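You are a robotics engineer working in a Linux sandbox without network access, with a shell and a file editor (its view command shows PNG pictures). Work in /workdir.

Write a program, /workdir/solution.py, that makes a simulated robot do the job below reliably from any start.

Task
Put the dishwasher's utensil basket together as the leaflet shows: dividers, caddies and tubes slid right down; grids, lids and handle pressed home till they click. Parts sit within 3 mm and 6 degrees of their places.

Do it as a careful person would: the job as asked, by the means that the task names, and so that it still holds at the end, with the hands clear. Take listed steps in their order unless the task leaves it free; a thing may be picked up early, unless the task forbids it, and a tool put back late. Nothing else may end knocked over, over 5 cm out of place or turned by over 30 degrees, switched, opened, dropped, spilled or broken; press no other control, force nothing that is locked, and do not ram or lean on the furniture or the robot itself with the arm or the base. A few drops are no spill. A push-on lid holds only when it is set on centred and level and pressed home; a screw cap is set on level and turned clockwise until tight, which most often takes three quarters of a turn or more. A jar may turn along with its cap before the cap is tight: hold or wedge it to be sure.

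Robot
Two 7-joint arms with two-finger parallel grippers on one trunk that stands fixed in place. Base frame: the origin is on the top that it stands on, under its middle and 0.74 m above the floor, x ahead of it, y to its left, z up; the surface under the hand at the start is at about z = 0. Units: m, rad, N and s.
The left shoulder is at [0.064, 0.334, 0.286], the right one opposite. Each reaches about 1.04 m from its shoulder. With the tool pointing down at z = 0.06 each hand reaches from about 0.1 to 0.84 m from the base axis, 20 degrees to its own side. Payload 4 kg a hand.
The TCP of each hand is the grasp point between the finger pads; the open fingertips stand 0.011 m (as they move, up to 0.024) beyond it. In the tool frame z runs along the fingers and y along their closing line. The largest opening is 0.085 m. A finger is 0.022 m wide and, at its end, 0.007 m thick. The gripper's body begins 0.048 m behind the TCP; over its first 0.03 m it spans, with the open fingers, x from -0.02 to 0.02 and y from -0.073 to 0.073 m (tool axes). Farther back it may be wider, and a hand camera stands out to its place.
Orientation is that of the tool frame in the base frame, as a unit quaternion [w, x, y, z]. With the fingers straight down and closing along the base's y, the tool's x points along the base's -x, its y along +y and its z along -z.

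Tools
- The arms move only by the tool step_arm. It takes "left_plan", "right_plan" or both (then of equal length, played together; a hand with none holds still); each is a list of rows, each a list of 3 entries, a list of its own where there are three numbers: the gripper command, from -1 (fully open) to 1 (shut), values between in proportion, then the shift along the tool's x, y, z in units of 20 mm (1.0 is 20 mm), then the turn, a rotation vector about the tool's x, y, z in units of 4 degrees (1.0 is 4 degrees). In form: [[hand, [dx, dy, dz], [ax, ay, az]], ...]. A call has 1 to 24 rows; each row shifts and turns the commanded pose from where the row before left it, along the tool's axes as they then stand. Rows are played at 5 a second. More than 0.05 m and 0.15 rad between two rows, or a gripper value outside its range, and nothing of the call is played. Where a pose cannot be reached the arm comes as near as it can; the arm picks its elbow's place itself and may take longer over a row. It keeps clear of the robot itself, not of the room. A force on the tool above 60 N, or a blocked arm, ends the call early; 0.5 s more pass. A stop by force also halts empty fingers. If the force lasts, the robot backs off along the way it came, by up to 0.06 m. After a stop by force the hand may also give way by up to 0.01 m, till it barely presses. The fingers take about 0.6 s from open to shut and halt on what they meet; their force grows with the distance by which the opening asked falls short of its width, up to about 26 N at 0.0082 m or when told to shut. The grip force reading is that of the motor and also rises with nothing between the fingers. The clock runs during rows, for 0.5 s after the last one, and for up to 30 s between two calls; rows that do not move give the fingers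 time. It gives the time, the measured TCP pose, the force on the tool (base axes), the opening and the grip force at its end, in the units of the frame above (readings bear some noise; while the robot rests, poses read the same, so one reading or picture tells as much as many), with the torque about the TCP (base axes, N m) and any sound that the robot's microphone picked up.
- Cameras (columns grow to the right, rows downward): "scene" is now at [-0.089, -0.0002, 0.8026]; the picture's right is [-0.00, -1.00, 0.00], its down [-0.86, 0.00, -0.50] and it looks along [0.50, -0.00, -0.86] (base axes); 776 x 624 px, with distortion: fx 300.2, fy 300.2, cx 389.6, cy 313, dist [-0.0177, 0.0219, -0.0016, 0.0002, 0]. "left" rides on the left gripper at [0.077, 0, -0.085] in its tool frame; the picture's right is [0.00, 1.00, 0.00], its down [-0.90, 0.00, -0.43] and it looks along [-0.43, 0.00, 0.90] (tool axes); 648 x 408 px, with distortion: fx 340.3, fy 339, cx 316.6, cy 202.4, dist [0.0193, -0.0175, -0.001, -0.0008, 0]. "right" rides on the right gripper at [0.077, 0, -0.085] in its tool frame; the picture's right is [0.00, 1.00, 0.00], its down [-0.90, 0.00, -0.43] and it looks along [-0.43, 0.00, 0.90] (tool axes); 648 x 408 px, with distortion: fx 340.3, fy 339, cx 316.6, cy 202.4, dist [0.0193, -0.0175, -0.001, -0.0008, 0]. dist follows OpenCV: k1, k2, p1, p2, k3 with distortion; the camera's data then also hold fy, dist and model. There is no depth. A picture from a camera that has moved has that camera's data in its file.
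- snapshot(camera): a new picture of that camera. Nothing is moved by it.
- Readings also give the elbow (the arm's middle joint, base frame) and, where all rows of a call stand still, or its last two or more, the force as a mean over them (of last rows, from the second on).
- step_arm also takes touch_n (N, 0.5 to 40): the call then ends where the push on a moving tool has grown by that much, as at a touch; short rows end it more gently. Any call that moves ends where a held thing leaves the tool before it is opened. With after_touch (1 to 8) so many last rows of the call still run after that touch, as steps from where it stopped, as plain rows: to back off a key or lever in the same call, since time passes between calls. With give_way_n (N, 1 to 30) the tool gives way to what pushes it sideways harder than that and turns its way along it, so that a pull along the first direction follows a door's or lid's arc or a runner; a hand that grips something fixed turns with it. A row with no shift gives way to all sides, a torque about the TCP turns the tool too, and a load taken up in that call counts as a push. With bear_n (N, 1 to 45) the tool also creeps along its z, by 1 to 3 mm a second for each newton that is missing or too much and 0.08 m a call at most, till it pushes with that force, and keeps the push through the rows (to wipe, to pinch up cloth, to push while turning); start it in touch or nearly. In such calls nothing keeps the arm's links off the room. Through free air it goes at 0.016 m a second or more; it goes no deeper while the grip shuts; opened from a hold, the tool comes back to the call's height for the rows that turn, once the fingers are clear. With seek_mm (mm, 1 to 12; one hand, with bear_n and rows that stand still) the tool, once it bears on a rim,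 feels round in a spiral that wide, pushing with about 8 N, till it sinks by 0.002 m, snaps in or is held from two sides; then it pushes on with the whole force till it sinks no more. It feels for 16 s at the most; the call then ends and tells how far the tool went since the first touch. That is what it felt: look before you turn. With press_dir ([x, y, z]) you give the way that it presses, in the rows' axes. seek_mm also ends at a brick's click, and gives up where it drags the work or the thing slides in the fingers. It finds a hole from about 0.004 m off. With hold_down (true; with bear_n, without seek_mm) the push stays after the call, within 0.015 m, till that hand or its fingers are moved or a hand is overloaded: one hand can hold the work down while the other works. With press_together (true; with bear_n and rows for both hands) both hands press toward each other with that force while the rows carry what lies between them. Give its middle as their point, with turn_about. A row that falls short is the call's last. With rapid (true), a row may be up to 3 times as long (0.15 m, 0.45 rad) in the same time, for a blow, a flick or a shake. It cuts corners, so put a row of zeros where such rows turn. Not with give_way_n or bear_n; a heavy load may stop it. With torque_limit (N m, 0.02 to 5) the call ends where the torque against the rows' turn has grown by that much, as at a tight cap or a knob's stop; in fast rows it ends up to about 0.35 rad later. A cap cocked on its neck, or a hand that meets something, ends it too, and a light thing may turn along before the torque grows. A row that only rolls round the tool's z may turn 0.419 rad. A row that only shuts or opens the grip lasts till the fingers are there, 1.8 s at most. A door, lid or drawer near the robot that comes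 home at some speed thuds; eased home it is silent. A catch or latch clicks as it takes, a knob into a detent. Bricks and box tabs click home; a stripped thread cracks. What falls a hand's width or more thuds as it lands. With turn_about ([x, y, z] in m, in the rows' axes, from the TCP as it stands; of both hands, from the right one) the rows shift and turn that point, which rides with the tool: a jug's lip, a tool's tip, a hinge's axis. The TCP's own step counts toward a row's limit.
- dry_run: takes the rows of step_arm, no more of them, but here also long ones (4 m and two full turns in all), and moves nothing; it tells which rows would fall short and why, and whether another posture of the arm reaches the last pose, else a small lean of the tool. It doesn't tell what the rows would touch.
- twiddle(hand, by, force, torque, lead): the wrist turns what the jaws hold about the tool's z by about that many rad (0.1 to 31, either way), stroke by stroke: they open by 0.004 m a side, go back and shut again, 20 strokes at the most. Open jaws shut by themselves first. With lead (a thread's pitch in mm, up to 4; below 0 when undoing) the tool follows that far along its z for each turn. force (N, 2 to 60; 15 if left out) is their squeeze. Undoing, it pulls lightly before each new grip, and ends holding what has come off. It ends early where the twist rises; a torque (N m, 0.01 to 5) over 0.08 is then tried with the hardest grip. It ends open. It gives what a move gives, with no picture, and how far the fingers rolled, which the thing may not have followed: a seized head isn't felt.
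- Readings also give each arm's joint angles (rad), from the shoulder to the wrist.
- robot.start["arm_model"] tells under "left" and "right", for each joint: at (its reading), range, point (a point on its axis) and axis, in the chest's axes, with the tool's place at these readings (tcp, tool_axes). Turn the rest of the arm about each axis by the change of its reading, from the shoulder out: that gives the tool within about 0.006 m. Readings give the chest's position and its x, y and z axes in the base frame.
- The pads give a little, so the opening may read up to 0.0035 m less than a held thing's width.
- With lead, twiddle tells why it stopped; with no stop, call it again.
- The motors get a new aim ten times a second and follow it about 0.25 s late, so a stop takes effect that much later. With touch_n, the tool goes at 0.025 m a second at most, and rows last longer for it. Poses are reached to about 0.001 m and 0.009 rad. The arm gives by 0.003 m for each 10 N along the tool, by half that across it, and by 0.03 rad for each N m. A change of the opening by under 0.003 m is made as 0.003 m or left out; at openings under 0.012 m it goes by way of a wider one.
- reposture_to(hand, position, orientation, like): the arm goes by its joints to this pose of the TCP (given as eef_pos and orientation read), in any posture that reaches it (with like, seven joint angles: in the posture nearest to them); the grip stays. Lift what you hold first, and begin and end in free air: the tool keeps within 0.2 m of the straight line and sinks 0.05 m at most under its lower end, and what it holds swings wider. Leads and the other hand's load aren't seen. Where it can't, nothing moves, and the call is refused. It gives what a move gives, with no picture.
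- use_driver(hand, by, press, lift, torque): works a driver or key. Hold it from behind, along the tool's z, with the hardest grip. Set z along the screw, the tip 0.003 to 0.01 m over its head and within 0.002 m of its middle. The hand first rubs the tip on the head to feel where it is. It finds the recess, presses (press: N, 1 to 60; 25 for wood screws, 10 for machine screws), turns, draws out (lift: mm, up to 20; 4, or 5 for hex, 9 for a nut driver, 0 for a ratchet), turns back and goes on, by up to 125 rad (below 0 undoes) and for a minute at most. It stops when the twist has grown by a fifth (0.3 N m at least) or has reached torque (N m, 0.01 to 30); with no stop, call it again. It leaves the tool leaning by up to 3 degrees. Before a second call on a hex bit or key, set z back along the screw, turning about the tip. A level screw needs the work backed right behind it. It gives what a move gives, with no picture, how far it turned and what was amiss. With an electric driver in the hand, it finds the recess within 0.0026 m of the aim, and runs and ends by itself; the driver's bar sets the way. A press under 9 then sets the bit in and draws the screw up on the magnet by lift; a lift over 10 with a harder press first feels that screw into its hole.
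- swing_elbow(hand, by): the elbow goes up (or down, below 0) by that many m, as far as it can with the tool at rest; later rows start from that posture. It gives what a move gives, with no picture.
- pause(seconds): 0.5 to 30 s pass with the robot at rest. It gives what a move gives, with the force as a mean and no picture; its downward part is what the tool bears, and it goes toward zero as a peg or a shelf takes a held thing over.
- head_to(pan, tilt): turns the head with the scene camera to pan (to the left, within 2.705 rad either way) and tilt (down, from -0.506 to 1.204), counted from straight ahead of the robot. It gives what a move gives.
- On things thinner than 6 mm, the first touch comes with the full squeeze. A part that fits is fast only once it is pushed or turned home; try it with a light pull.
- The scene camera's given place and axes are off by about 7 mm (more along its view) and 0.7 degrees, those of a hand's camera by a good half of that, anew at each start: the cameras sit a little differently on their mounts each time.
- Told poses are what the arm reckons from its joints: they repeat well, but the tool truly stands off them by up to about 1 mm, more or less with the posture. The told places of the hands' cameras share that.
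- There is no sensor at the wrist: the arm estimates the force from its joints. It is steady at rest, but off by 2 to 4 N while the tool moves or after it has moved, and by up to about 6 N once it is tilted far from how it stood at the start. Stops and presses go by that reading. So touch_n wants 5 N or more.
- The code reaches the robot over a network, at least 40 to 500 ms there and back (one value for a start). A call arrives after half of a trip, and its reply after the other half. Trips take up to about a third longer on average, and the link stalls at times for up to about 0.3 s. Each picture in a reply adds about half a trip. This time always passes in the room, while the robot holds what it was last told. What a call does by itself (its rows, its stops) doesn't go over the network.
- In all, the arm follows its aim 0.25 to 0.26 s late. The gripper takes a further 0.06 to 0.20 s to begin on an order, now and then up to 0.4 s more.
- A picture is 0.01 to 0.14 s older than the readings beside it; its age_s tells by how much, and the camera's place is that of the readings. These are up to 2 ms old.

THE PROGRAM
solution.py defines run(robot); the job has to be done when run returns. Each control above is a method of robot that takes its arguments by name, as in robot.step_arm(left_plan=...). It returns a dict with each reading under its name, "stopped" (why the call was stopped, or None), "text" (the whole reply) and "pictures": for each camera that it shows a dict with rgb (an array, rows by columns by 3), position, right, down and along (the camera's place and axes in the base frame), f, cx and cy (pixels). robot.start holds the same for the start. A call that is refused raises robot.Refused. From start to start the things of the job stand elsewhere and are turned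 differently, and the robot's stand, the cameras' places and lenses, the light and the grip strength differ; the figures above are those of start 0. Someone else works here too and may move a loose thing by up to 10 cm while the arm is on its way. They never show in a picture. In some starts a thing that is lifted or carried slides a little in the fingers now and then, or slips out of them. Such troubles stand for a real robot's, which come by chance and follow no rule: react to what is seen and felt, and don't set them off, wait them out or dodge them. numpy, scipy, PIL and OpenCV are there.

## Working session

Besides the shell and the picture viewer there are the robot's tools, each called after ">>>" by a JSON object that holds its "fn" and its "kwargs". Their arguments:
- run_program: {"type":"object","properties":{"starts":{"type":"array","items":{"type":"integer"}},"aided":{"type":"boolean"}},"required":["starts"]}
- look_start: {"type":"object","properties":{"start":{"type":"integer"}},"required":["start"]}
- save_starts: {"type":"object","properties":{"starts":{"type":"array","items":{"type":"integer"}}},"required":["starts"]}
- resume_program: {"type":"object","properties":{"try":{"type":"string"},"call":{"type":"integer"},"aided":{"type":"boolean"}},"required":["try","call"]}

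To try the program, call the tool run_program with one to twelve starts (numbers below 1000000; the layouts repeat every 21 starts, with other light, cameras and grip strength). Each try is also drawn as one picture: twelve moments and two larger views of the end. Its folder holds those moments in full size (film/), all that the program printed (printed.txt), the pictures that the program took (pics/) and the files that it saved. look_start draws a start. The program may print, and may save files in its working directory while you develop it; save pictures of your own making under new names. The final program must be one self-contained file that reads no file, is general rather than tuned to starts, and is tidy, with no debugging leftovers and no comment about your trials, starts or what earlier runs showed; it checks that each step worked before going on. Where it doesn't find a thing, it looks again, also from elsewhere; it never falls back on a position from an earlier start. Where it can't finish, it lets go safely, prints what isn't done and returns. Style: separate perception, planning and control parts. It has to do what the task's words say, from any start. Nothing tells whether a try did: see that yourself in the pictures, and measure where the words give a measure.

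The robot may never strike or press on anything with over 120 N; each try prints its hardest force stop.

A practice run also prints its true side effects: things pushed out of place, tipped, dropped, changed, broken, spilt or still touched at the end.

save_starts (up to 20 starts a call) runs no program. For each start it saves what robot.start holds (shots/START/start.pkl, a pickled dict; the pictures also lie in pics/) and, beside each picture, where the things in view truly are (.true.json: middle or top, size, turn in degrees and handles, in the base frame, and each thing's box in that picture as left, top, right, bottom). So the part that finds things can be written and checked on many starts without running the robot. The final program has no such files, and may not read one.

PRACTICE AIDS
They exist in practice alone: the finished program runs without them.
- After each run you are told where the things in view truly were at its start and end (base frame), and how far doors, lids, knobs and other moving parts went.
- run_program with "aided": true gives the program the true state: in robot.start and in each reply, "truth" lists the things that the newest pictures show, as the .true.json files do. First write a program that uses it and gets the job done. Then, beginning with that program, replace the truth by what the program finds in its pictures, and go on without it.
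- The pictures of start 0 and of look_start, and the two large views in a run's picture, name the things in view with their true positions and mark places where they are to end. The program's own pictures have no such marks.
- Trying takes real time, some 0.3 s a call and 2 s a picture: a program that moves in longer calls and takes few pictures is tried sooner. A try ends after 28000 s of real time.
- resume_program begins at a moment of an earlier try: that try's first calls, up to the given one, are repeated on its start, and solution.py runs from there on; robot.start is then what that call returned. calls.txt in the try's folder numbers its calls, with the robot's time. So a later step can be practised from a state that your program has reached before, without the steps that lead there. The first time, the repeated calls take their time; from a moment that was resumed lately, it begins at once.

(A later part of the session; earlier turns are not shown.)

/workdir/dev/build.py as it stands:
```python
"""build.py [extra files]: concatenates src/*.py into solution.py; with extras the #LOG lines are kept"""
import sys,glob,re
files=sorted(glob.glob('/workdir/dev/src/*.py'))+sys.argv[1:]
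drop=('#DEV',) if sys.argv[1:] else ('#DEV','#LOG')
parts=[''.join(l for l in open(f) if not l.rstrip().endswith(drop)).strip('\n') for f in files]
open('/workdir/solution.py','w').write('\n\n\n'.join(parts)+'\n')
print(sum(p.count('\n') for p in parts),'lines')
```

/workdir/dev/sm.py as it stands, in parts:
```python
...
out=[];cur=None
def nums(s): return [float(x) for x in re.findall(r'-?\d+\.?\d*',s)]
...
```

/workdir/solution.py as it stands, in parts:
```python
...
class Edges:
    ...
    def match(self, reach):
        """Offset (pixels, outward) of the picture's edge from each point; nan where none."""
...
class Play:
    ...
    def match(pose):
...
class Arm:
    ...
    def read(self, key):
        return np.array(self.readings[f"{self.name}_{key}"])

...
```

```bash
cd /workdir/dev/src; cat j_scout.py l_job.py; cat ../exp/log.py
```

```text
from i_arm import *  #DEV


# ======================================================================
# Control: finding out where things are
# ======================================================================

WORK_AREA = np.array([[0.0, -0.62], [0.6, 0.8]])
SURVEY = {"left": ((0.62, -90), (0.40, -90), (0.18, -90), (0.36, 90)),
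          "right": ((-0.46, 90), (-0.24, 90), (-0.02, 90), (-0.15, -90))}
PARTS = (CADDY, TUBE, SPOON_GRID, FORK_GRID, LID, DIVIDER, HANDLE)


class Scout:
    def __init__(self, world, space, pilot):
        self.world, self.space, self.pilot = world, space, pilot
        self.azimuth = 0.0

    def sweep(self, x):
        """Pictures of the whole table, by hand."""
        views = {}
        for arm in self.space.arms:
            self.pilot.make_way_for(arm)
            arm.set_fingers(WIDEST)
            poses = [shift(x, y, 0.32) @ turn(z=yaw * DEG) @ DOWN for y, yaw in SURVEY[arm.name]]
            views[arm] = [self.pilot.picture_from(arm, pose) for pose in poses
                          if self.space.reachable(arm, pose, self.space.obstacles(arm))]
        return views

    def first_look(self):
        for x in (0.34, 0.42, 0.28):
            views = self.sweep(x)
            found = find(sum(views.values(), []), BASKET, [], WORK_AREA, 1, spread=STANDING, view_spread=UNCALIBRATED)
            if found:
                break
        else:
            raise Trouble("the basket is nowhere to be seen")
        self.world.basket, self.world.things = found[0], found
        close = [view for arm in self.space.arms[::-1] for view in self.calibrate_camera(arm, views[arm])]
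        turn_basket_right([view for view in close if view.from_side], self.world.basket)
        note("basket", MATCH)  #LOG
        self.take_stock(sum(views.values(), close), WORK_AREA)
        self.space.unknown = []

    def calibrate_camera(self, arm, earlier):
        """Finds the error of the camera's mount from views of the basket, and gives those views."""
        self.pilot.make_way_for(arm)
        basket, obstacles = self.world.basket, self.space.obstacles(arm)
        front = heading(basket.pose) + np.pi / 2 * np.sign(np.sin(heading(basket.pose)))
        for farther in (0, 0.03, 0.06):
            poses = [(look_pose(arm, basket.middle, front + turned * DEG, elevation * DEG, distance + farther), turned)
                     for turned, elevation, distance in ((0, 48, 0.33), (90, 58, 0.3), (180, 82, 0.27), (270, 58, 0.3))]
            poses = [(pose, turned) for pose, turned in poses if self.space.reachable(arm, pose, obstacles)]
            poses.sort(key=lambda item: arm.kinematics.solve(item[0])[6])
            views = [self.pilot.picture_from(arm, pose) for pose, _ in poses]
            for view, (_, turned) in zip(views, poses):
                view.from_side = turned == 0
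            mount = calibrate(views, basket) if len(views) > 2 else None
            note("mount", arm.name, len(views), mount is not None and tw(np.eye(4), mount))  #LOG
            if mount is not None:
                arm.mount = mount
                for view in earlier:
                    view.pose = view.told @ mount
                return views
        raise Trouble(f"the {arm.name} camera doesn't make out the basket")

    def views_of(self, point, count=4):
        """Pictures of a place from several sides, which are not the same as last time."""
        self.azimuth += 35 * DEG
        sides = [(self.azimuth + turned * DEG, elevation * DEG) for elevation in (62, 78)
                 for turned in (0, 180, 90, 270, 45, 225, 135, 315)]
        plans = {}
        for arm in [arm for arm in self.space.arms if not arm.load]:
            obstacles = self.space.obstacles(arm, parked=True)
            poses = (look_pose(arm, point, *side, 0.33) for side in sides)
            plans[arm] = list(islice((pose for pose in poses if self.space.reachable(arm, pose, obstacles)), count))
        arm = max(plans, key=lambda arm: len(plans[arm]) - abs(np.linalg.norm(point - arm.kinematics.shoulder) - 0.5))
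        self.pilot.make_way_for(arm)
        arm.set_fingers(WIDEST)
        poses = sorted(plans[arm], key=lambda pose: arm.kinematics.solve(pose)[6])
        return [self.pilot.picture_from(arm, pose) for pose in poses]

    def take_stock(self, views, area):
        """Adds the things that stand in the area and are not known yet."""
        things = self.world.things
        if self.world.missing(LEAFLET):
            things += find(views, LEAFLET, things, area + ((0.3, 0), (0.2, 0)), 1, LEAFLET_LEAN, range(-40, 41, 5))
        for shape in (*PARTS[:4], TRAY, *PARTS[4:]):
            trays = self.world.loose(TRAY) if HANDLING.get(shape, COVER).plate else []
            for where in [*(area_around(tray.middle, 0.16) for tray in trays), area]:
                if self.world.missing(shape):
                    things += find(views, shape, things, where, self.world.missing(shape))
        note_world(self.world)  #LOG

    def recheck(self, views):
        """Follows the known things that these views show, and forgets the loose ones that are gone."""
        world = self.world
        if agreement(views, world.basket, world.things)[1] > 300:
            self.follow_basket(views)
        held = [arm.load for arm in self.space.arms]
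        for body in [body for shape in (*PARTS, TRAY) for body in world.loose(shape) if body not in held]:
            seeing = best_views(views, body, world.things, 3)
            if seeing and share_in_sight(seeing, body, world.things) > 0.6:
                seen, merit = follow(seeing, body, world.things, STILL)
                note("  recheck", body.shape.name, round(merit, 2), tw(body.pose, seen.pose))  #LOG
                body.pose = seen.pose
                if merit < LIKELY:
                    world.things.remove(body)

    def follow_basket(self, views):
        world, basket = self.world, self.world.basket
        world.put(basket, levelled(basket.pose))
        others = [body for body in world.things if body not in world.assembly]
        body, merit = follow(views, basket, others, STANDING)
        if merit < SURE:
            poses = [basket.pose @ turn(z=yaw * DEG) for yaw in range(-45, 46, 5)]
            farther, farther_merit = locate(views, basket.shape, poses, 0.11, others, spread=STANDING)
            if farther_merit > merit + CLEARLY:
                body, merit = farther, farther_merit
        note("  follow basket", round(merit, 2), tw(basket.pose, body.pose), off_truth(body))  #LOG
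        if merit > LIKELY:
            world.put(basket, body.pose)

    def add_missing(self, views, area):
        """Looks for the parts that are not accounted for, be they standing or tumbled."""
        self.take_stock(views, area)
        for shape in PARTS:
            if self.world.missing(shape):
                self.world.things += find_tumbled(views, shape, self.world.things, area, self.world.missing(shape))

    def look_around(self, place):
        """Brings what is known about a place up to date."""
        views = self.views_of(np.array([*place[:2], 0.03]))
        self.recheck(views)
        self.add_missing(views, area_around(place, 0.2))

    def search_table(self, x):
        views = sum(self.sweep(x).values(), [])
        self.recheck(views)
        self.add_missing(views, WORK_AREA)
from k_fitter import *  #DEV


# ======================================================================
# The job
# ======================================================================

PATIENCE = 16       # moves and tries that may go by without a part being seated


class GivenUp(Exception):
    pass


class Job:
    def __init__(self, robot):
        readings = dict(robot.start)
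        self.arms = [Arm(robot, readings, name) for name in ("left", "right")]
        self.world = World()
        self.space = Space(self.world, self.arms)
        self.planner = Planner(self.world, self.space)
        self.pilot = Pilot(self.space)
        self.scout = Scout(self.world, self.space, self.pilot)
        self.handler = Handler(self.world, self.space, self.pilot)
        self.fitter = Fitter(self.world, self.space, self.pilot, self.handler)
        self.doubtful_place = None      # where to look before going on
        self.searches, self.slides = 0, 0

    def run(self):
        try:
            self.scout.first_look()
            while self.world.next_seats():
                self.fill_one_seat()
        except (Trouble, GivenUp) as reason:
            print("Stopped:", reason)
        self.finish()

    def fill_one_seat(self):
        seats = self.world.next_seats()
        self.searches, self.planner.failed = 0, []
        for _ in range(PATIENCE):
            try:
                self.advance(self.world.next_seats())
            except Trouble as trouble:
                note("TROUBLE", trouble)  #LOG
                self.doubtful_place = trouble.place
                if isinstance(trouble, Slipped) and trouble.body is not self.world.basket:
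                    self.world.things.remove(trouble.body)
            if any(seat.part for seat in seats):
                return
        raise GivenUp(f"a {seats[0].shape.name} could not be put in")

    def advance(self, seats):
        """Does the next thing that is needed to fill one of the seats."""
        if self.doubtful_place is not None:
            place, self.doubtful_place = self.doubtful_place, None
            self.scout.look_around(place)
        holder = next((arm for arm in self.arms if arm.load), None)
        if holder:
            return self.pass_on(holder, seats)
        parts = self.world.loose(seats[0].shape)
        for seat, part in product(seats, parts):
            if self.world.sits_in(seat, part, 12 * MM):
                return self.press_home(seat, part)
        if self.world.missing(seats[0].shape):
            return self.search(seats[0].shape)
        self.make_room()
        inside = [part for part in parts if self.lies_in_basket(part)]
        pick = self.planner.best_pick(inside or parts, seats)
        if pick is None and inside:
            return self.tip_out(inside)
        if pick is None:
            self.planner.failed = []
            raise Trouble(f"no hand gets at the {parts[0].shape.name}", parts[0].middle)
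        note_pick(pick)  #LOG
        with self.remembering(pick.part.pose @ pick.grip.pose):
            self.handler.pick(pick)
        return self.pass_on(pick.arm, seats)

    @contextmanager
    def remembering(self, tool):
        """Notes a failure against this pose of the tool, so that another way is tried next."""
        try:
            yield
        except Slipped:
            raise
        except Trouble:
            self.planner.failed.append(tool)
            raise

    def pass_on(self, arm, seats):
        """Takes the held part to a seat, or to where it can be gripped better."""
        part = arm.load
        placing = part.shape is seats[0].shape and self.planner.onward(arm, part, arm.grip, seats)
        note_placing(placing)  #LOG
        if not placing:
            self.lay_down(arm)
        elif placing.seat:
            with self.remembering(self.world.host(placing.seat).pose @ placing.goal @ arm.grip.pose):
                self.fitter.mount(arm, placing)
        elif placing.taking:
            self.handler.hand_over(arm, placing)
        else:
            self.handler.set_down(arm, placing.goal)

    def lay_down(self, arm):
        placing = self.planner.laying(arm, arm.load, arm.grip)
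        if placing is None:
            raise GivenUp(f"there is no room to lay the {arm.load.shape.name} down")
        self.pilot.make_way_for(arm)
        self.handler.set_down(arm, placing.goal)
        self.doubtful_place = placing.goal[:3, 3]

    def press_home(self, seat, part):
        pick = cheapest(self.planner.picks(part, seating_grips(part.shape)))
        if pick is None:
            raise GivenUp(f"no hand gets at the {part.shape.name} to press it home")
        self.fitter.press_home(pick, seat)

    def lies_in_basket(self, part):
        return box_distance(apply(inverse(self.world.basket.pose), part.middle[None]), BASKET.bounds[None])[0] < 0

    def search(self, shape):
        """Looks over the whole table for a part; if it isn't there, it may be hidden in the basket."""
        self.searches += 1
        if self.searches > 4:
            raise GivenUp(f"a {shape.name} is nowhere to be seen")
        if self.searches % 2 == 0 and shape in (DIVIDER, SPOON_GRID, FORK_GRID):
            self.tip_out([])
        else:
            self.scout.search_table(0.3 + 0.04 * self.searches)

    def tip_out(self, parts):
        plan = self.planner.pouring()
        note("tip out", plan and (plan[0].arm.name, plan[1]))  #LOG
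        if plan is None:
            raise GivenUp("the basket can't be tipped out")
        pick, spot, poses = plan
        with self.remembering(pick.part.pose @ pick.grip.pose):
            self.handler.tip_out(pick, poses)
        for part in parts:
            self.world.things.remove(part)
        self.world.loosen_dividers()
        self.scout.look_around((spot + self.world.basket.middle) / 2)

    def make_room(self):
        """Slides the basket aside if the parts that hang on it wouldn't fit where it stands."""
        goal = self.planner.basket_spot() if self.slides < 2 and len(self.world.assembly) == 1 else None
        pick = goal is not None and self.planner.basket_slide(goal)
        if pick:
            self.slides += 1
            note("slide basket", pick.arm.name, tw(self.world.basket.pose, goal))  #LOG
            self.handler.slide_basket(pick, goal)

    def finish(self):
        for arm in sorted(self.arms, key=lambda arm: not arm.load):
            try:
                if arm.load:
                    self.lay_down(arm)
                self.pilot.make_way_for(self.space.other(arm))
            except (Trouble, GivenUp) as reason:
                print("While clearing the hands:", reason)
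        left = [seat.shape.name for seat in self.world.seats if not seat.part]
        print("Not done: " + ", ".join(left) if left else "The basket is put together.")


def run(robot):
    Job(robot).run()
import pickle, time, traceback
SH = []; TRUTH = {}; STATE = dict(t=0.0, calls=0)
LOGF = None
NAMES = {'divider': 'basket divider', 'handle': 'basket handle', 'caddy lid': 'caddy lid', 'tube': 'chopstick tube', 'fork grid': 'fork grid', 'spoon grid': 'spoon grid', 'caddy': 'side caddy', 'basket': 'utensil basket'}
def tw(a, b):
    t = twist_between(a, b); return np.round(np.r_[t[:3] / MM, t[3:] / DEG], 1)
def note(*a):
    global LOGF
    if LOGF is None: LOGF = open('log.txt', 'w')
    print(f"{STATE['t']:6.1f} c{STATE['calls']} p{len(SH) - 1}", *a, file=LOGF, flush=True)
def note_reply(arm, control, arguments, reply):
    STATE['t'] = reply.get('time_s', STATE['t']); STATE['calls'] += 1
    if reply.get('heard') and reply['heard'] != 'snap': note('   heard', reply['heard'])
    s = reply['stopped']
    if s and 'changed by as much as was asked' not in s: note('   stopped', control, s[:160], arm.read('ft_force'))
    elif not s and hasattr(arm, 'aim'):
        d, a = gap_between(arm.aim, arm.pose)
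        if (d > 3 * MM or a > 1.5 * DEG) and abs(arm.read('ft_force')[2]) < 6: note('   short', arm.name, control, tw(arm.aim, arm.pose), np.round(arm.joints, 2), reply['text'][:0])
def note_picture(arm, reply, view):
    STATE['calls'] += 1
    d = dict(reply['pictures'][arm.name]); d['rgb'] = cv2.imencode('.png', d['rgb'])[1]
    d.update(cam=arm.name, truth=reply.get('truth'), tool=view.tool, opening=arm.opening, mount=arm.mount, held=arm.held if arm.load else None, seats=[(s.part is not None) for s in STATE['job'].world.seats] if 'job' in STATE else [], load=arm.load and arm.load.shape.name,
             joints={k: arm.readings[k + '_joint angles'] for k in ('left', 'right')}, openings={k: arm.readings[k + '_opening'] for k in ('left', 'right')},
             world=[(b.shape.name, b.pose) for b in STATE['job'].world.things] if 'job' in STATE else [], t=STATE['t'])
    SH.append(d)
    if reply.get('truth'): STATE['truth'] = reply['truth']
def off_truth(body):
    c = [t for t in STATE.get('truth', []) if t['name'] == NAMES.get(body.shape.name)]
    if not c: return ''
    t = min(c, key=lambda t: np.linalg.norm(t['centre'] - body.middle))
    y = wrap(heading(body.pose) - t['yaw'] * DEG) / DEG
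    if body.shape.name not in ('basket', 'caddy', 'tube'): y = (y + 90) % 180 - 90
    return f"truth{np.round(np.r_[(body.middle - t['centre']) / MM, y], 1).tolist()} tilt {t['tilt']}"
def note_world(world):
    note('world', ' '.join(f"{b.shape.name}({b.middle[0]/MM:.0f},{b.middle[1]/MM:.0f},{b.middle[2]/MM:.0f}|{heading(b.pose)/DEG:.0f})" for b in world.things))
def note_pick(pick):
    note('==', pick.part.shape.name, pick.arm.name, 'from', np.round(pick.part.middle, 3), 'seat' if pick.grip.seating else f'PINCH{pick.grip.width / MM:.0f}', 'lean', round(np.degrees(np.arccos(min(1, -(pick.part.pose @ pick.grip.pose)[2, 2])))), 'cost', round(pick.cost, 1))
def note_placing(p):
    note('  ->', 'LAY' if not p else 'seat' if p.seat else 'HANDOVER' if p.taking else 'STOPOVER', p and np.round(p.goal[:3, 3], 3), p and round(heading(p.goal) / DEG), p and round(p.cost, 1))
def note_route(arm, route):
    if not route or len(route) > 1: note('  route', arm.name, route and len(route))
def run(robot):
    np.set_printoptions(suppress=True, linewidth=200)
    t0 = time.process_time()
    try:
        STATE['job'] = Job(robot); experiment(STATE['job'])
    except Exception:
        note(traceback.format_exc()); print(traceback.format_exc()[-400:])
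    finally:
        note('cpu', round(time.process_time() - t0))
        pickle.dump(dict(shots=SH, model=robot.start['arm_model']), open('shots.pkl', 'wb'))
def experiment(job): job.run()
```

```bash
cd /workdir/dev/src; cat k_fitter.py; cat ../sm.py ../sm.sh ../lg.sh
```

```text
from j_scout import *  #DEV


# ======================================================================
# Control: taking hold and letting go
# ======================================================================

class Handler:
    def __init__(self, world, space, pilot):
        self.world, self.space, self.pilot = world, space, pilot

    def see(self, views, body):
        """Updates the pose of a thing that is about where it was; tells whether the views show it there."""
        others = [other for other in self.world.things if other is not body]
        standing = body in self.world.assembly
        if standing:
            self.world.put(body, levelled(body.pose))
        seen, merit = follow(views, body, others, STANDING if standing else STILL if is_upright(body) else LYING)
        if body.shape in (CADDY, TUBE) and not standing and merit > 0.7 * LIKELY:
            turned, turned_merit = check_turn(views, seen, others)
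            if turned_merit > merit and gap_between(seen.pose, turned.pose)[1] > 4 * DEG:
                seen, merit = turned, turned_merit
        STATE['host'] = merit  #LOG
        if not standing or merit < LIKELY:  #LOG
            note("see", body.shape.name, round(merit, 2), tw(body.pose, seen.pose), off_truth(seen))  #LOG
        if merit < LIKELY + 0.1 * (not standing):
            return False
        self.world.put(body, seen.pose)
        return True

    def see_from_aside(self, arm, body):
        """A picture of the body from another side than the hand's camera is on."""
        obstacles, side = self.space.obstacles(arm), heading(arm.aim)
        poses = (look_pose(arm, body.middle, side + turned * DEG, 55 * DEG, 0.3) for turned in (60, -60, 120, -120, 180))
        return [self.pilot.picture_from(arm, pose)
                for pose in islice((pose for pose in poses if self.space.reachable(arm, pose, obstacles)), 1)]

    def close_in(self, arm, body, grip):
        """Brings the open hand before the body, as a last look shows it."""
        start, views = body.pose, []
        for _ in range(3):
            before = body.pose
            views.append(self.pilot.picture_from(arm, body.pose @ grip.backed()))
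            if not self.see(views, body):
                views += self.see_from_aside(arm, body) if len(views) == 1 else []
                if not self.see(views, body):
                    raise Trouble(f"the {body.shape.name} isn't where it was", body.middle)
            distance, angle = gap_between(start @ grip.pose, body.pose @ grip.pose)
            if distance > 12 * MM or angle > 12 * DEG:
                raise Trouble(f"the {body.shape.name} isn't as it was")
            distance, angle = gap_between(before @ grip.pose, body.pose @ grip.pose)
            if distance < 2.5 * MM and angle < 3 * DEG:
                break
        self.pilot.travel(arm, body.pose @ grip.backed())

    @staticmethod
    def straddle(arm, goal, grip):
        """Gets the fingers over a thing that is barely narrower than they open: one goes first and nudges it."""
        tip = shift(0, grip.opening / 2, fingertip(grip.opening))
        rolled = tip @ turn(x=6 * DEG) @ inverse(tip)
        outside = goal @ shift(y=4 * MM) @ rolled
        arm.feel(outside @ shift(z=-25 * MM), outside @ shift(z=-6 * MM))
        arm.feel(outside @ shift(z=4 * MM), stride=1 * MM)
        nudged = frame(-7 * MM * goal[:3, 1]) @ arm.aim
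        arm.feel(nudged, nudged @ inverse(rolled), stride=2 * MM, touch=12.0)

    def take_hold(self, arm, body, grip):
        arm.set_fingers(grip.opening)
        self.close_in(arm, body, grip)
        start, goal = arm.aim, body.pose @ grip.pose
        if grip.opening - grip.width < 5 * MM:
            self.straddle(arm, goal, grip)
        else:
            arm.feel(goal)
        if gap_between(arm.pose, goal)[0] < 6 * MM:
            arm.set_fingers(grip.width - 12 * MM)
            note("gripped", arm.opening, tw(goal, arm.pose))  #LOG
            if arm.has_between_pads(grip.width):
                arm.load, arm.grip = body, grip
                return
        note("missed", arm.opening, tw(goal, arm.pose))  #LOG
        arm.set_fingers(grip.opening)
        arm.move(start, stride=12 * MM)
        raise Trouble(f"the fingers didn't close on the {body.shape.name}", body.middle)

    def pick(self, pick):
        self.pilot.make_way_for(pick.arm)
        self.take_hold(pick.arm, pick.part, pick.grip)
        pick.arm.rise(20 * MM, stride=7 * MM)

    def see_held(self, arm, views):
        """Updates how the load lies in the hand; tells whether the views show it."""
        body, tool = arm.load, views[0].tool
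        merit = see_in_hand(views, body, arm.held, self.world.things)
        STATE['held'] = merit  #LOG
        if merit > 0.8 * LIKELY:
            arm.grip = replace(arm.grip, pose=inverse(between_pads(body, inverse(tool) @ body.pose, arm.held)))
        return merit > 0.8 * LIKELY

    @staticmethod
    def let_go(arm, share=1.0):
        """Opens the fingers a little and draws them off."""
        body, grip, arm.load = arm.load, arm.grip, None
        arm.set_fingers(grip.width + 10 * MM)
        arm.move(frame(share * body.pose[:3, :3] @ grip.retreat) @ arm.aim, stride=12 * MM)

    def set_down(self, arm, goal):
        """Lowers the load to the table."""
        self.see_held(arm, [self.pilot.picture_from(arm, shift(z=30 * MM) @ goal @ arm.grip.pose)])
        arm.feel(*(shift(z=height) @ goal @ arm.grip.pose for height in (20 * MM, -8 * MM)), stride=2 * MM)
        arm.rise(1 * MM)
        self.let_go(arm)

    def hand_over(self, arm, placing):
        taker, part = self.space.other(arm), arm.load
        self.pilot.make_way_for(arm)
        self.pilot.travel(arm, placing.goal @ arm.grip.pose)
        taker.set_fingers(placing.taking.opening)
        self.see_held(arm, [self.pilot.picture(arm),
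                            self.pilot.picture_from(taker, part.pose @ placing.taking.backed(2))])
        taker.feel(part.pose @ placing.taking.backed())
        self.take_hold(taker, part, placing.taking)
        self.let_go(arm, share=2)

    def slide_basket(self, pick, goal):
        arm, basket = pick.arm, self.world.basket
        self.pilot.make_way_for(arm)
        self.take_hold(arm, basket, pick.grip)
        arm.feel(goal @ pick.grip.pose, touch=12.0)
        self.let_go(arm)
        self.see([self.pilot.picture(arm)], basket)
        note("slid", round(STATE['host'], 2), tw(goal, basket.pose))  #LOG

    def tip_out(self, pick, poses):
        """Pours out what lies loose in the basket, and stands the basket where it was."""
        arm, basket, home = pick.arm, self.world.basket, self.world.basket.pose
        self.pick(pick)
        tools = [pose @ pick.grip.pose for pose in poses]
        self.pilot.travel(arm, tools[0])
        for tool in tools[1:]:
            self.swing_with(arm, tool)
        rise = (tools[-1] - tools[-2])[2, 3]
        for tool in tools[-5::-3]:
            self.swing_with(arm, shift(z=rise) @ tool)
        self.set_down(arm, home)

    @staticmethod
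    def swing_with(arm, goal):
        joints = arm.kinematics.solve(goal, arm.joints)
        if joints is None or arm.swing(joints, goal):
            arm.feel(goal, touch=20.0)


# ======================================================================
# Control: putting a part into its seat
# ======================================================================

# Shifts of the aim, in the part's x and y, for one try after another.
TRIES = np.array([(0, 0), (0, 0), (1, 0), (-1, 0), (0, 1), (0, -1), (2, 0), (-2, 0)]) * MM


class Fitter:
    def __init__(self, world, space, pilot, handler):
        self.world, self.space, self.pilot, self.handler = world, space, pilot, handler

    def look_at_work(self, cameras, host):
        """Sees the held part and its host in the same pictures; gives the part's pose."""
        world, arm, part = self.world, cameras[0], cameras[0].load
        views = [self.pilot.picture(each) for each in cameras]
        held, before = arm.held, host.pose  #LOG
        if not self.handler.see_held(arm, views):
            raise Trouble(f"the {part.shape.name} isn't seen in the hand")
        STATE['host'] = -1  #LOG
        if agreement(views, host, world.things)[1] > 60 and not self.handler.see(views, host):
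            raise Trouble("the basket isn't where it was", world.basket.middle)
        tool, seen = views[0].tool, Body(host.shape, host.pose)
        part.pose = tool @ arm.held
        fit(views, {part: Play(tool, in_hand_spread(part)), seen: Play(host.pose, STANDING)},
            [body for body in world.things if body is not host], WORK_VIEWS[:len(views)], reaches=(3, 2, 1.5))
        world.put(host, seen.pose)
        note("work", np.round([STATE['held'], STATE['host']], 2), "held", tw(held, inverse(tool) @ part.pose), "host", tw(before, host.pose))  #LOG
        return part.pose

    def line_up(self, cameras, host, wanted, key):
        """Brings the held part to the wanted pose, which is given in its host's frame."""
        arm = cameras[0]
        for leeway in np.arange(0.6, 1.1, 0.1) * MM:
            pose = self.look_at_work(cameras, host)
            miss = twist_between(pose @ key, host.pose @ wanted @ key)
            note("  miss", tw(wanted @ key, inverse(host.pose) @ pose @ key))  #LOG
            turned = np.abs(miss[3:]).max() > (0.6 if HANDLING[arm.load.shape].plate else 1.2) * DEG
            if not turned and np.abs(miss[:2]).max() < leeway and abs(miss[2]) < 1.2 * MM:
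                break
            arm.feel(host.pose @ wanted @ inverse(pose) @ arm.aim if turned else frame(miss[:3].round(3)) @ arm.aim)

    def post_watcher(self, arm, ready, seated):
        """Brings the other hand's camera to see the held part at its seat; gives the hands that look."""
        watcher, shape = self.space.other(arm), arm.load.shape
        points = [HANDLING[shape].key + 8 * MM * corners_of(np.array([[-1] * 3, [1] * 3])), corners_of(shape.bounds)]
        watcher.set_fingers(WIDEST)
        poses = self.space.watch_poses(watcher, apply(ready, np.concatenate(points)), seated @ arm.grip.pose)
        for pose in islice(poses, 3):
            with suppress(Trouble):
                self.pilot.travel(watcher, pose)
                note("  watcher", np.round(pose[:3, 3], 2))  #LOG
                return [arm, watcher]
        note("  watcher", False)  #LOG
        self.pilot.park(watcher)
        return [arm]

    def put_in(self, arm, seat, goal):
        """Lines the held part up with its seat and slides it down; gives the hands that look on."""
        host, handling = self.world.host(seat), HANDLING[seat.shape]
        mouth, camera_side = handling.mouth, arm.grip.pose[1, 0] > 0
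        key = (HALF_TURN if handling.plate and not camera_side else np.eye(4)) @ frame(handling.key)

        def place(height, along=0.0, tilt=0.0, out=0.0):
            return shift(z=height) @ goal @ key @ shift(out, along) @ turn(x=-tilt) @ inverse(key)

        corner_first = (-1.3 * MM, 4 * DEG) if handling.plate else (0.0, 0.0)
        ready, aside = place(mouth + 5 * MM, *corner_first), 4 * MM * handling.railed
        high = place(CARRY_HEIGHT - (host.pose @ goal)[2, 3], *corner_first, out=aside)
        entry = [place(mouth - 5 * MM)]
        if handling.plate:
            entry = [place(mouth - 1.5 * MM, *corner_first), place(mouth - 4 * MM, 0.7 * MM, 4 * DEG),
                     place(mouth - 8 * MM, 1.2 * MM, 4 * DEG), place(mouth - 9 * MM, 0.8 * MM)]
        self.pilot.make_way_for(arm)
        self.pilot.travel(arm, host.pose @ high @ arm.grip.pose)
        cameras = self.post_watcher(arm, host.pose @ ready, host.pose @ goal)
        way_down = [high, place(mouth + 5 * MM, *corner_first, out=aside)]
        for change in TRIES:
            self.look_at_work(cameras, host)
            arm.feel(*(host.pose @ pose @ arm.grip.pose for pose in way_down))
            way_down = way_down[-1:]
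            self.line_up(cameras, host, ready, key)
            lined_up, base, arm.clicked = arm.aim, shift(*change) @ inverse(host.pose @ ready) @ arm.aim, False
            stopped = arm.feel(*(host.pose @ pose @ base for pose in (ready, *entry)), stride=1 * MM)
            note("  entry", stopped and stopped[:30], tw(goal, inverse(host.pose) @ arm.pose @ arm.held))  #LOG
            if not stopped and self.slide_down(arm, host.pose @ goal @ key, key):
                return cameras
            arm.move(shift(z=(lined_up - arm.aim)[2, 3] + 4 * MM) @ arm.aim, stride=5 * MM)
        raise Trouble(f"the {seat.shape.name} doesn't go in", host.middle)

    @staticmethod
    def slide_down(arm, key_goal, key):
        """Lowers the part till it stands on something; tells whether it has gone in."""
        def height():
            return (arm.load.pose @ key - key_goal)[2, 3]

        for _ in range(3):
            if height() < 12 * MM or not arm.feel(shift(z=8 * MM - height()) @ arm.aim, stride=4 * MM):
                arm.feel(shift(z=-10 * MM - height()) @ arm.aim, stride=1 * MM)
            note("  down", round(height() / MM, 1), arm.read("ft_force"))  #LOG
            if height() < 3.5 * MM:
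                return True
            if height() > HANDLING[arm.load.shape].mouth - 15 * MM:
                return False
        return height() < 20 * MM

    def see_in_seat(self, cameras, seat, part):
        """Measures how the part stands in its seat; tells whether the pictures show it there."""
        host, others = self.world.host(seat), [body for body in self.world.things if body is not part]
        views = [self.pilot.picture(arm) for arm in cameras]
        part.pose = min((host.pose @ seat.pose @ way for way in HANDLING[part.shape].turns),
                        key=lambda pose: gap_between(pose, part.pose)[1])
        shifts = lattice_of(1.5 * MM, 3 * MM, 3 * MM, 7.5 * MM) + UP * 6 * MM
        part.pose = frame(shifts[search(views, part, [part.pose], shifts, 1.5 * MM, others)[0].argmax()]) @ part.pose
        before = host.pose
        fit(views, {part: Play(frame(part.middle), (2 * MM,) * 3 + (0.02,) * 3), host: Play(host.pose, STANDING)},
            others, [CALIBRATED] * len(views), reaches=(3, 3, 2, 1.5))
        merit = quality(views, part, others)
        host.pose, part.pose = before, before @ inverse(host.pose) @ part.pose
        note("  seat", round(merit, 2), np.round(self.world.offset(seat, part) / ((MM,) * 3 + (DEG,) * 3), 1), off_truth(part))  #LOG
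        return merit > 0.6 * LIKELY

    def confirm(self, cameras, seat, part, pressed):
        """Notes the seat as filled if the part is seen to be right down in it."""
        if not (self.see_in_seat(cameras, seat, part) and self.world.sits_in(seat, part, 2.5 * MM) and pressed):
            raise Trouble(f"the {part.shape.name} isn't home", part.middle)
        self.world.fill(seat, part)

    def mount(self, arm, placing):
        part, clicks = arm.load, HANDLING[arm.load.shape].clicks
        cameras = self.put_in(arm, placing.seat, placing.goal)
        if clicks:
            arm.press(32.0)
            note("  pressed", arm.clicked)  #LOG
        self.handler.let_go(arm, share=1.15)
        self.confirm(cameras, placing.seat, part, arm.clicked or not clicks)

    def press_home(self, pick, seat):
        """Presses on the top of a part that sits loosely in its seat, with the fingers shut."""
        arm, part, shape = pick.arm, pick.part, pick.part.shape
        self.pilot.make_way_for(arm)
        arm.set_fingers(0)
        self.pilot.travel(arm, part.pose @ pick.grip.backed())
        start, top = arm.aim, (-23.5 * MM * (shape is CADDY) - 10.5 * MM * (shape is TUBE), 0, shape.bounds[1, 2])
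        touching = frame(apply(part.pose, top), start[:3, :3]) @ shift(z=-fingertip(0))
        arm.clicked = False
        arm.feel(shift(z=15 * MM) @ touching, shift(z=-15 * MM) @ touching, stride=2 * MM)
        arm.press(32.0 if HANDLING[shape].clicks else 15.0)
        note("  pressed on", arm.clicked)  #LOG
        arm.move(start, stride=12 * MM)
        arm.set_fingers(WIDEST)
        self.confirm([arm], seat, part, pressed=True)
import sys,re
import numpy as np
out=[];cur=None
def nums(s): return [float(x) for x in re.findall(r'-?\d+\.?\d*',s)]
for l in open(f'/workdir/runs/{int(sys.argv[1]):03d}_start{sys.argv[2]}/log.txt'):
    l=re.sub(r'\s+',' ',l.strip()); m=re.match(r'(\S+) c(\d+) p(\d+) (.*)',l)
    if not m: out.append('\n  '+l[:160]); continue
    t,c,p,r=m.groups()
    if r.startswith('=='):
        w=re.match(r'== (.*?) (left|right) .* (seat|STOPOVER|\w+) lean (\d+)',r)
        out.append(f"\nc{c} p{p} {w[1]} {w[2][0]}{'' if w[3]=='seat' else ' '+w[3]}{'' if w[4]=='0' else ' L'+w[4]}:")
    elif r.startswith('work'):
        n=nums(r)
        if max(map(abs,n[2:5]))>2.5 or max(map(abs,n[5:8]))>2.5: out.append(f' HELD@p{p}{[round(x) for x in n[2:8]]}'.replace(', ',','))
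        elif max(map(abs,n[8:11]))>2.5: out.append(f' HOST@p{p}{[round(x) for x in n[8:14]]}'.replace(', ',','))
        elif min(n[:2])<0.55: out.append(f' q{n[0]},{n[1]}')
        else: out.append('.')
    elif r.startswith('entry'):
        if 'None' not in r: out.append(f' STUCK@p{p}')
    elif r.startswith('down'):
        if abs(nums(r)[0])>3: out.append(f' down{nums(r)[0]}')
    elif r.startswith('pressed'): out.append(' click' if 'True' in r else ' NOCLICK')
    elif r.startswith('seat'):
        n=nums(r); out.append(' ok' if n[0]>.55 and max(map(abs,n[1:4]))<2 and max(map(abs,n[4:7]))<2.5 else f' seat{n[:7]}'.replace(', ',','))
    elif r.startswith('see'):
        n=nums(r)
        if n[0]<0.6 or max(map(abs,n[1:4]))>3 or (len(n)>9 and max(map(abs,n[7:10]))>3): out.append(f' see{n[0]}{[round(x) for x in n[1:11]]}'.replace(', ',','))
    elif r.startswith('watcher'):
        if 'False' in r: out.append(' NOWATCH')
    elif r.startswith(('miss','gripped','world','basket [')): pass
    elif r.startswith('mount'):
        if 'False' in r: out.append(' '+r)
    else:
        s=f' <{r[:110]}@p{p}>'
        if not out or out[-1]!=s: out.append(s)
print(''.join(out))
#!/bin/bash
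# sm.sh run starts... : one line per part
r=$1; shift
for s in "$@"; do echo "##### $s"; python3 /workdir/dev/sm.py $r $s; done
#!/bin/bash
# lg.sh run start : compact log
sed -e 's/  */ /g' -e 's/\[ /[/g' -e 's/ \]/]/g' -e 's/\.\([] ]\)/\1/g' -e 's/-0\([] ]\)/0\1/g' /workdir/runs/$1_start$2/log.txt | grep -v "stopped step_arm stopped in row.*touch" | cut -c1-${3:-230}
```

```bash
cd /workdir/dev; python3 - <<'E'
s=open('sm.py').read()
s=s.replace("""        w=re.match(r'== (.*?) (left|right) .* (seat|STOPOVER|\\w+) lean (\\d+)',r)""","""        w=re.match(r'== (.*?) (left|right) .* (seat|PINCH\\d+) lean (\\d+)',r)""")
s=s.replace("""    elif r.startswith(('miss','gripped','world','basket [')): pass""","""    elif r.startswith('-> seat') or r.startswith('route') and 'None' not in r: pass
    elif r.startswith('recheck'):
        n=nums(r)
        if n[0]<0.55 or max(map(abs,n[1:4]))>3: out.append(f' <{r[:70]}>')
    elif r.startswith(('miss ','gripped','world','basket [')): pass""")
open('sm.py','w').write(s)
E
python3 build.py exp/log.py; python3 -c "import ast;ast.parse(open('/workdir/solution.py').read())"; python3 -m pyflakes /workdir/solution.py 2>&1 | head
```

```text
2485 lines
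python3.13: No module named pyflakes
```

>>> {"fn": "run_program", "kwargs": {"starts": [3,4,6,8], "aided": true}}

```text
start 3: the program ran to its end; ended at 1306 s after 639 calls; force stops 0; side effects: none; picture: runs/015_start3/film.png
truly, at the start (base frame, m): utensil basket middle [0.427, 0.164, 0.05], turned -79.0 degrees; basket divider middle [0.388, 0.52, 0.052], turned -89.0 degrees; chopstick tube middle [0.456, -0.14, 0.044], turned -180.0 degrees; basket divider middle [0.389, 0.445, 0.052], turned -89.0 degrees; side caddy middle [0.224, 0.37, 0.039], turned 143.0 degrees; chopstick tube middle [0.456, -0.22, 0.044], turned -180.0 degrees; caddy lid middle [0.36, -0.18, 0.017], turned -90.0 degrees; fork grid middle [0.245, -0.102, 0.017], turned -90.0 degrees; spoon grid middle [0.245, -0.18, 0.017], turned -90.0 degrees; caddy lid middle [0.36, -0.258, 0.017], turned -90.0 degrees; fork grid middle [0.245, -0.258, 0.017], turned -90.0 degrees; spoon grid middle [0.37, -0.102, 0.017], turned -90.0 degrees; basket handle middle [0.391, 0.369, 0.082], turned -89.0 degrees; utensil basket leaflet middle [0.637, 0.152, 0.133], turned -92.0 degrees; grid tray middle [0.34, -0.18, 0.006], turned -90.0 degrees
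truly, at the end (base frame, m): utensil basket middle [0.425, 0.155, 0.05], turned -78.0 degrees; basket divider middle [0.417, 0.206, 0.052], turned -78.0 degrees; side caddy middle [0.456, 0.028, 0.035], turned -78.0 degrees; chopstick tube middle [0.38, 0.091, 0.04], turned -168.0 degrees; basket divider middle [0.44, 0.105, 0.052], turned -78.0 degrees; side caddy middle [0.401, 0.283, 0.035], turned 102.0 degrees; chopstick tube middle [0.358, 0.193, 0.04], turned -168.0 degrees; caddy lid middle [0.4, 0.287, 0.075], turned -78.0 degrees; fork grid middle [0.445, 0.079, 0.105], turned 102.0 degrees; spoon grid middle [0.423, 0.181, 0.105], turned 102.0 degrees; caddy lid middle [0.457, 0.024, 0.075], turned 102.0 degrees; fork grid middle [0.412, 0.232, 0.105], turned -78.0 degrees; spoon grid middle [0.434, 0.13, 0.105], turned 102.0 degrees; basket handle middle [0.428, 0.156, 0.082], turned 102.0 degrees; checked napkin middle [0.13, -0.519, 0.017], its own corners [[0.077, -0.516, 0.025], [0.139, -0.607, 0.003], [0.106, -0.561, 0.032], [0.07, -0.408, 0.003]], 19% lying open; divider tray middle [0.329, 0.444, 0.012], turned -89.0 degrees
The basket is put together.

start 4: the program ran to its end; ended at 1370 s after 696 calls; force stops 0; side effects: none; picture: runs/015_start4/film.png
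truly, at the start (base frame, m): utensil basket middle [0.428, 0.142, 0.05], turned -89.0 degrees; basket divider middle [0.402, 0.513, 0.052], turned -86.0 degrees; side caddy middle [0.29, 0.507, 0.039], turned 127.0 degrees; chopstick tube middle [0.456, -0.14, 0.044], turned -180.0 degrees; basket divider middle [0.407, 0.438, 0.052], turned -86.0 degrees; side caddy middle [0.325, 0.359, 0.039], turned -80.0 degrees; chopstick tube middle [0.456, -0.22, 0.044], turned -180.0 degrees; caddy lid middle [0.36, -0.18, 0.017], turned -90.0 degrees; fork grid middle [0.177, -0.102, 0.017], turned -74.0 degrees; spoon grid middle [0.245, -0.18, 0.017], turned -90.0 degrees; caddy lid middle [0.36, -0.258, 0.017], turned -90.0 degrees; fork grid middle [0.245, -0.258, 0.017], turned -90.0 degrees; spoon grid middle [0.37, -0.102, 0.017], turned -90.0 degrees; basket handle middle [0.413, 0.362, 0.082], turned -86.0 degrees; utensil basket leaflet middle [0.64, 0.239, 0.133], turned -90.0 degrees; grid tray middle [0.34, -0.18, 0.006], turned -90.0 degrees
truly, at the end (base frame, m): utensil basket middle [0.426, 0.142, 0.05], turned -90.0 degrees; basket divider middle [0.429, 0.194, 0.052], turned 91.0 degrees; side caddy middle [0.43, 0.011, 0.035], turned -90.0 degrees; chopstick tube middle [0.369, 0.089, 0.04], turned -180.0 degrees; basket divider middle [0.43, 0.09, 0.052], turned 90.0 degrees; side caddy middle [0.428, 0.273, 0.035], turned 90.0 degrees; chopstick tube middle [0.367, 0.194, 0.04], turned -180.0 degrees; caddy lid middle [0.428, 0.276, 0.075], turned -89.0 degrees; fork grid middle [0.429, 0.22, 0.105], turned 90.0 degrees; spoon grid middle [0.429, 0.168, 0.105], turned 90.0 degrees; caddy lid middle [0.43, 0.008, 0.075], turned 90.0 degrees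; fork grid middle [0.43, 0.064, 0.105], turned 90.0 degrees; spoon grid middle [0.43, 0.116, 0.105], turned 90.0 degrees; basket handle middle [0.43, 0.142, 0.082], turned 90.0 degrees; checked napkin middle [0.13, -0.519, 0.017], its own corners [[0.077, -0.516, 0.025], [0.139, -0.607, 0.003], [0.106, -0.561, 0.032], [0.07, -0.408, 0.003]], 19% lying open; divider tray middle [0.348, 0.434, 0.012], turned -86.0 degrees
The basket is put together.

start 6: the program ran to its end; ended at 1149 s after 638 calls; force stops 0; side effects: none; picture: runs/015_start6/film.png
truly, at the start (base frame, m): utensil basket middle [0.457, 0.126, 0.05], turned -88.0 degrees; basket divider middle [0.417, 0.51, 0.052], turned -95.0 degrees; side caddy middle [0.268, 0.503, 0.039], turned -5.0 degrees; chopstick tube middle [0.456, -0.14, 0.044], turned -180.0 degrees; basket divider middle [0.411, 0.436, 0.052], turned -95.0 degrees; side caddy middle [0.225, 0.387, 0.039], turned 71.0 degrees; chopstick tube middle [0.456, -0.22, 0.044], turned -180.0 degrees; caddy lid middle [0.36, -0.18, 0.017], turned -90.0 degrees; fork grid middle [0.245, -0.102, 0.017], turned -90.0 degrees; spoon grid middle [0.245, -0.18, 0.017], turned -90.0 degrees; caddy lid middle [0.36, -0.258, 0.017], turned -90.0 degrees; fork grid middle [0.245, -0.258, 0.017], turned -90.0 degrees; spoon grid middle [0.37, -0.102, 0.017], turned -90.0 degrees; basket handle middle [0.405, 0.36, 0.082], turned -95.0 degrees; grid tray middle [0.34, -0.18, 0.006], turned -90.0 degrees; utensil basket leaflet middle [0.64, 0.135, 0.133], turned -90.0 degrees
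truly, at the end (base frame, m): utensil basket middle [0.458, 0.125, 0.05], turned -87.0 degrees; basket divider middle [0.459, 0.177, 0.052], turned -87.0 degrees; side caddy middle [0.469, -0.005, 0.035], turned -87.0 degrees; chopstick tube middle [0.403, 0.07, 0.04], turned -177.0 degrees; basket divider middle [0.465, 0.073, 0.052], turned 93.0 degrees; side caddy middle [0.455, 0.256, 0.035], turned 93.0 degrees; chopstick tube middle [0.398, 0.174, 0.04], turned -177.0 degrees; caddy lid middle [0.469, -0.009, 0.075], turned -87.0 degrees; fork grid middle [0.466, 0.047, 0.105], turned -87.0 degrees; spoon grid middle [0.46, 0.151, 0.105], turned 93.0 degrees; caddy lid middle [0.454, 0.259, 0.075], turned 93.0 degrees; fork grid middle [0.457, 0.203, 0.105], turned -87.0 degrees; spoon grid middle [0.463, 0.099, 0.105], turned -87.0 degrees; basket handle middle [0.462, 0.125, 0.082], turned -86.0 degrees; checked napkin middle [0.13, -0.519, 0.017], its own corners [[0.077, -0.516, 0.025], [0.139, -0.607, 0.003], [0.106, -0.561, 0.032], [0.07, -0.408, 0.003]], 19% lying open; divider tray middle [0.351, 0.441, 0.012], turned -95.0 degrees
The basket is put together.

start 8: the program ran to its end; ended at 1602 s after 886 calls; force stops 0; side effects: none; picture: runs/015_start8/film.png
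truly, at the start (base frame, m): utensil basket middle [0.451, 0.161, 0.05], turned -92.0 degrees; basket divider middle [0.384, 0.519, 0.052], turned -89.0 degrees; side caddy middle [0.236, 0.495, 0.039], turned 1.0 degrees; chopstick tube middle [0.456, -0.14, 0.044], turned -180.0 degrees; basket divider middle [0.386, 0.444, 0.052], turned -89.0 degrees; side caddy middle [0.265, 0.413, 0.039], turned -130.0 degrees; chopstick tube middle [0.456, -0.22, 0.044], turned -180.0 degrees; caddy lid middle [0.36, -0.18, 0.017], turned -90.0 degrees; fork grid middle [0.245, -0.102, 0.017], turned -90.0 degrees; spoon grid middle [0.245, -0.18, 0.017], turned -90.0 degrees; caddy lid middle [0.36, -0.258, 0.017], turned -90.0 degrees; fork grid middle [0.245, -0.258, 0.017], turned -90.0 degrees; spoon grid middle [0.37, -0.102, 0.017], turned -90.0 degrees; basket handle middle [0.388, 0.368, 0.082], turned -89.0 degrees; grid tray middle [0.34, -0.18, 0.006], turned -90.0 degrees; utensil basket leaflet middle [0.63, 0.224, 0.133], turned -89.0 degrees
truly, at the end (base frame, m): utensil basket middle [0.453, 0.159, 0.05], turned -92.0 degrees; basket divider middle [0.459, 0.211, 0.052], turned 88.0 degrees; side caddy middle [0.451, 0.027, 0.035], turned -92.0 degrees; chopstick tube middle [0.393, 0.109, 0.04], turned 178.0 degrees; basket divider middle [0.455, 0.106, 0.052], turned -92.0 degrees; side caddy middle [0.461, 0.289, 0.035], turned 88.0 degrees; chopstick tube middle [0.397, 0.213, 0.04], turned 178.0 degrees; caddy lid middle [0.461, 0.293, 0.075], turned -92.0 degrees; fork grid middle [0.453, 0.08, 0.105], turned 88.0 degrees; spoon grid middle [0.458, 0.184, 0.105], turned 88.0 degrees; caddy lid middle [0.451, 0.024, 0.075], turned 88.0 degrees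; fork grid middle [0.46, 0.236, 0.105], turned -92.0 degrees; spoon grid middle [0.455, 0.132, 0.105], turned -92.0 degrees; basket handle middle [0.456, 0.158, 0.082], turned -92.0 degrees; checked napkin middle [0.13, -0.519, 0.017], its own corners [[0.077, -0.516, 0.025], [0.139, -0.607, 0.003], [0.106, -0.561, 0.032], [0.07, -0.408, 0.003]], 19% lying open; divider tray middle [0.326, 0.442, 0.012], turned -89.0 degrees
The basket is put together.
```

```bash
cd /workdir/dev; rm -rf src_v3; cp -r src src_v3; ./sm.sh 15 3 4 6 8 | cut -c1-700
```

```text
##### 3
 <slide basket left [ 0. -10. 0. 0. 0. 0.]@p16> <slid 0.8 [-1.4 -0.4 0.1 -0. -0. 0. ]@p18>
c67 p18 divider l:... ok
c106 p27 divider l:... seat[0.55,0.0,-0.1,-0.2,0.1,-0.1,0.1]
c144 p36 spoon grid r:... <short right step_arm [0.1 0.3 3.9 0. 0. 0. ] [ 0.86 0.82 -0.05 1.19 0.04 1.13 0.87]@p43> click ok
c188 p45 spoon grid r L12:... <short right step_arm [ 0. 0.1 3.7 0. -0. 0.1] [ 0.83 0.8 -0.05 1.25 -0.17 0.96 1. ]@p52> click ok
c233 p54 fork grid r L1:... click ok
c279 p63 fork grid l:... click ok
c322 p72 caddy l: HELD@p75[-2,-1,6,0,-2,0].. ok
c361 p81 caddy l PINCH10 L20: <-> STOPOVER [0.27 0.06 0. ] 90 0.0@p82>
c384 p83 caddy l:... ok
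c421 p92 caddy lid r L1: HELD@p95[1,0,6,0,-1,0].. click ok
c468 p101 caddy lid l L1:... click ok
c512 p110 tube r:.... seat[0.55,-0.4,0.6,-0.7,0.1,0.9,0.5]
c556 p121 tube r L1:... ok
c593 p130 handle l L1: HELD@p133[3,0,6,0,0,0].. click ok <cpu 120@p139>
##### 4

c53 p16 divider l: HELD@p19[-3,-1,0,0,0,0].... ok
c103 p29 divider l:... ok
c142 p38 spoon grid r L1:... click ok
c187 p47 spoon grid r L12:... click ok
c234 p56 fork grid l:.... click ok
c283 p67 fork grid l L21:... click ok
c324 p76 caddy l: <refused it found no way there; nothing moved@p77>. HOST@p81[1,3,0,0,0,0]. ok
c365 p85 caddy l PINCH10: <-> STOPOVER [0.24 0.06 0. ] 0 0.0@p86>
c387 p87 caddy l:... ok
c424 p96 caddy lid r L1:... click ok
c471 p105 caddy lid l L1:... click ok
c514 p114 tube r L1:... seat[0.55,-0.5,2.8,-2.9,-0.4,0.8,0.3]
c553 p123 tube r:.. seat[0.49,-1.7,-3.2,1.5,0.7,1.0,-0.9] <TROUBLE the tube isn't home@p130> <follow basket 0.72 [-1.5 -0.3 0.1 -0. -0. 0.4] truth[1.3, -0.5, 9.0, -0.2] tilt 0@p134> <recheck tube 0.83 [-3.8 -3. -0.9 0.5 0.6 10.1]> <recheck tray 0.42 [-1. -0.5 -0.4 0.1 -0.4 -0.1]>
c600 p134 tube l L12: see0.0[0,0,-1,0,0,0,1,0,0,10] see0.59[2,0,-1,0,-1,4,2,0,0,14] see0.58[1,1,-1,0,-1,12,2,1,-1,26] <TROUBLE the tube isn't as it was@p137> <TROUBLE no hand gets at the tube@p137> <follow basket 0.71 [ 0.1 0.1 0.2 0. -0. -0. ] truth[1.4, -0.4, 9.1, -0.2] tilt 0@p141>
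c627 p141 tube r L32: <TROUBLE the tube isn't as it was@p142> <short right step_arm [-0.3 0. 3.6 0.1 -0.2 0. ] [ 1.25 0.81 0.03 1.41 0.49 0.85 -1.55]@p142> NOCLICK seat[0.28,0.4,-0.2,-1.8,-0.1,0.3,0.0]
c650 p143 handle l L1:... click ok <cpu 122@p152>
##### 6

c53 p16 divider l: see0.82[4,0,0,0,0,0,2,1,1,0] HELD@p20[4,1,1,0,0,0].. ok
c94 p26 divider l:... ok
c132 p35 spoon grid r:... click ok
c176 p44 spoon grid r L12:... click ok
c221 p53 fork grid r:... click ok
c265 p62 fork grid l:... click ok
c308 p71 caddy l:... ok
c349 p80 caddy l PINCH10 L20: <-> STOPOVER [0.27 0.03 0. ] 0 0.0@p81>
c370 p82 caddy l:... ok
c407 p91 caddy lid r L1:... click ok
c453 p100 caddy lid r L22:.... click ok
c507 p111 tube r L1:.... seat[0.43,-0.5,-0.8,-0.0,-0.4,0.6,-0.2]
c550 p122 tube r L1:... seat[0.52,-0.8,-0.6,0.3,-0.3,0.6,-0.6]
c587 p131 handle l L1:.... click ok <cpu 103@p142>
##### 8

c53 p16 divider l:... ok
c92 p25 divider l:.... ok
c135 p36 spoon grid r:... click ok
c179 p45 spoon grid r L12:... click ok
c224 p54 fork grid r L1: HELD@p57[-3,0,0,0,0,0].. <short right step_arm [ 0.1 0.2 3.7 -0.1 -0.1 0. ] [ 0.78 0.78 -0.05 1.28 0.04 1.09 0.7 ]@p61> click ok
c270 p63 fork grid l L1:.... click ok
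c319 p74 caddy l:... ok
c359 p83 caddy l PINCH10: <-> STOPOVER [0.27 0.06 0. ] 0 0.0@p84>
c382 p85 caddy l:... ok
c422 p95 caddy lid r L1:. HOST@p100[-1,-4,0,0,0,1] q0.79,0.53 STUCK@p102 q0.79,0.52 q0.79,0.53. q0.77,0.54 q0.8,0.51 STUCK@p112 q0.79,0.52. q0.8,0.54. STUCK@p120 q0.81,0.53 q0.81,0.54 q0.82,0.52. q0.81,0.54 STUCK@p130 q0.8,0.52 q0.8,0.51 down7.0 q0.79,0.54 q0.77,0.51 q0.8,0.5 STUCK@p140 q0.79,0.52 q0.78,0.52 q0.77,0.51 q0.77,0.5 q0.76,0.51 q0.78,0.52 STUCK@p152 q0.78,0.48 q0.76,0.51 q0.78,0.53 q0.78,0.52 down6.6 <TROUBLE the caddy lid doesn't go in@p160> <follow basket 0.71 [ 0. -0. 0.3 0. 0. 0.4] truth[0.2, -0.3, 9.2, -0.1] tilt 0@p164> <recheck tray 0.37 [-0.3 0.8 -0.3 -0.2 -0.5 0.3]> HOST@p166[-7,4,0,0,0,2]. click seat[0.72,-3.1,0.1,1.1,-0.2,0.0,-3.1] <TROUBLE the caddy lid isn't home@p17
c685 p175 caddy lid l:... click ok
c729 p184 tube r:.... seat[0.48,-0.6,-0.2,-0.6,0.2,0.8,-0.1]
c773 p195 tube r:... seat[0.3,-1.6,-2.6,1.6,-0.2,1.1,-0.6] <TROUBLE the tube isn't home@p204> <follow basket 0.69 [ 0.1 1.4 0.3 -0. 0. 0.2] truth[0.2, 0.5, 9.2, 0.7] tilt 0@p208> NOCLICK seat[0.34,0.1,0.5,-1.9,0.1,1.0,0.8]
c837 p209 handle l L1:.... click ok <cpu 160@p220>
```

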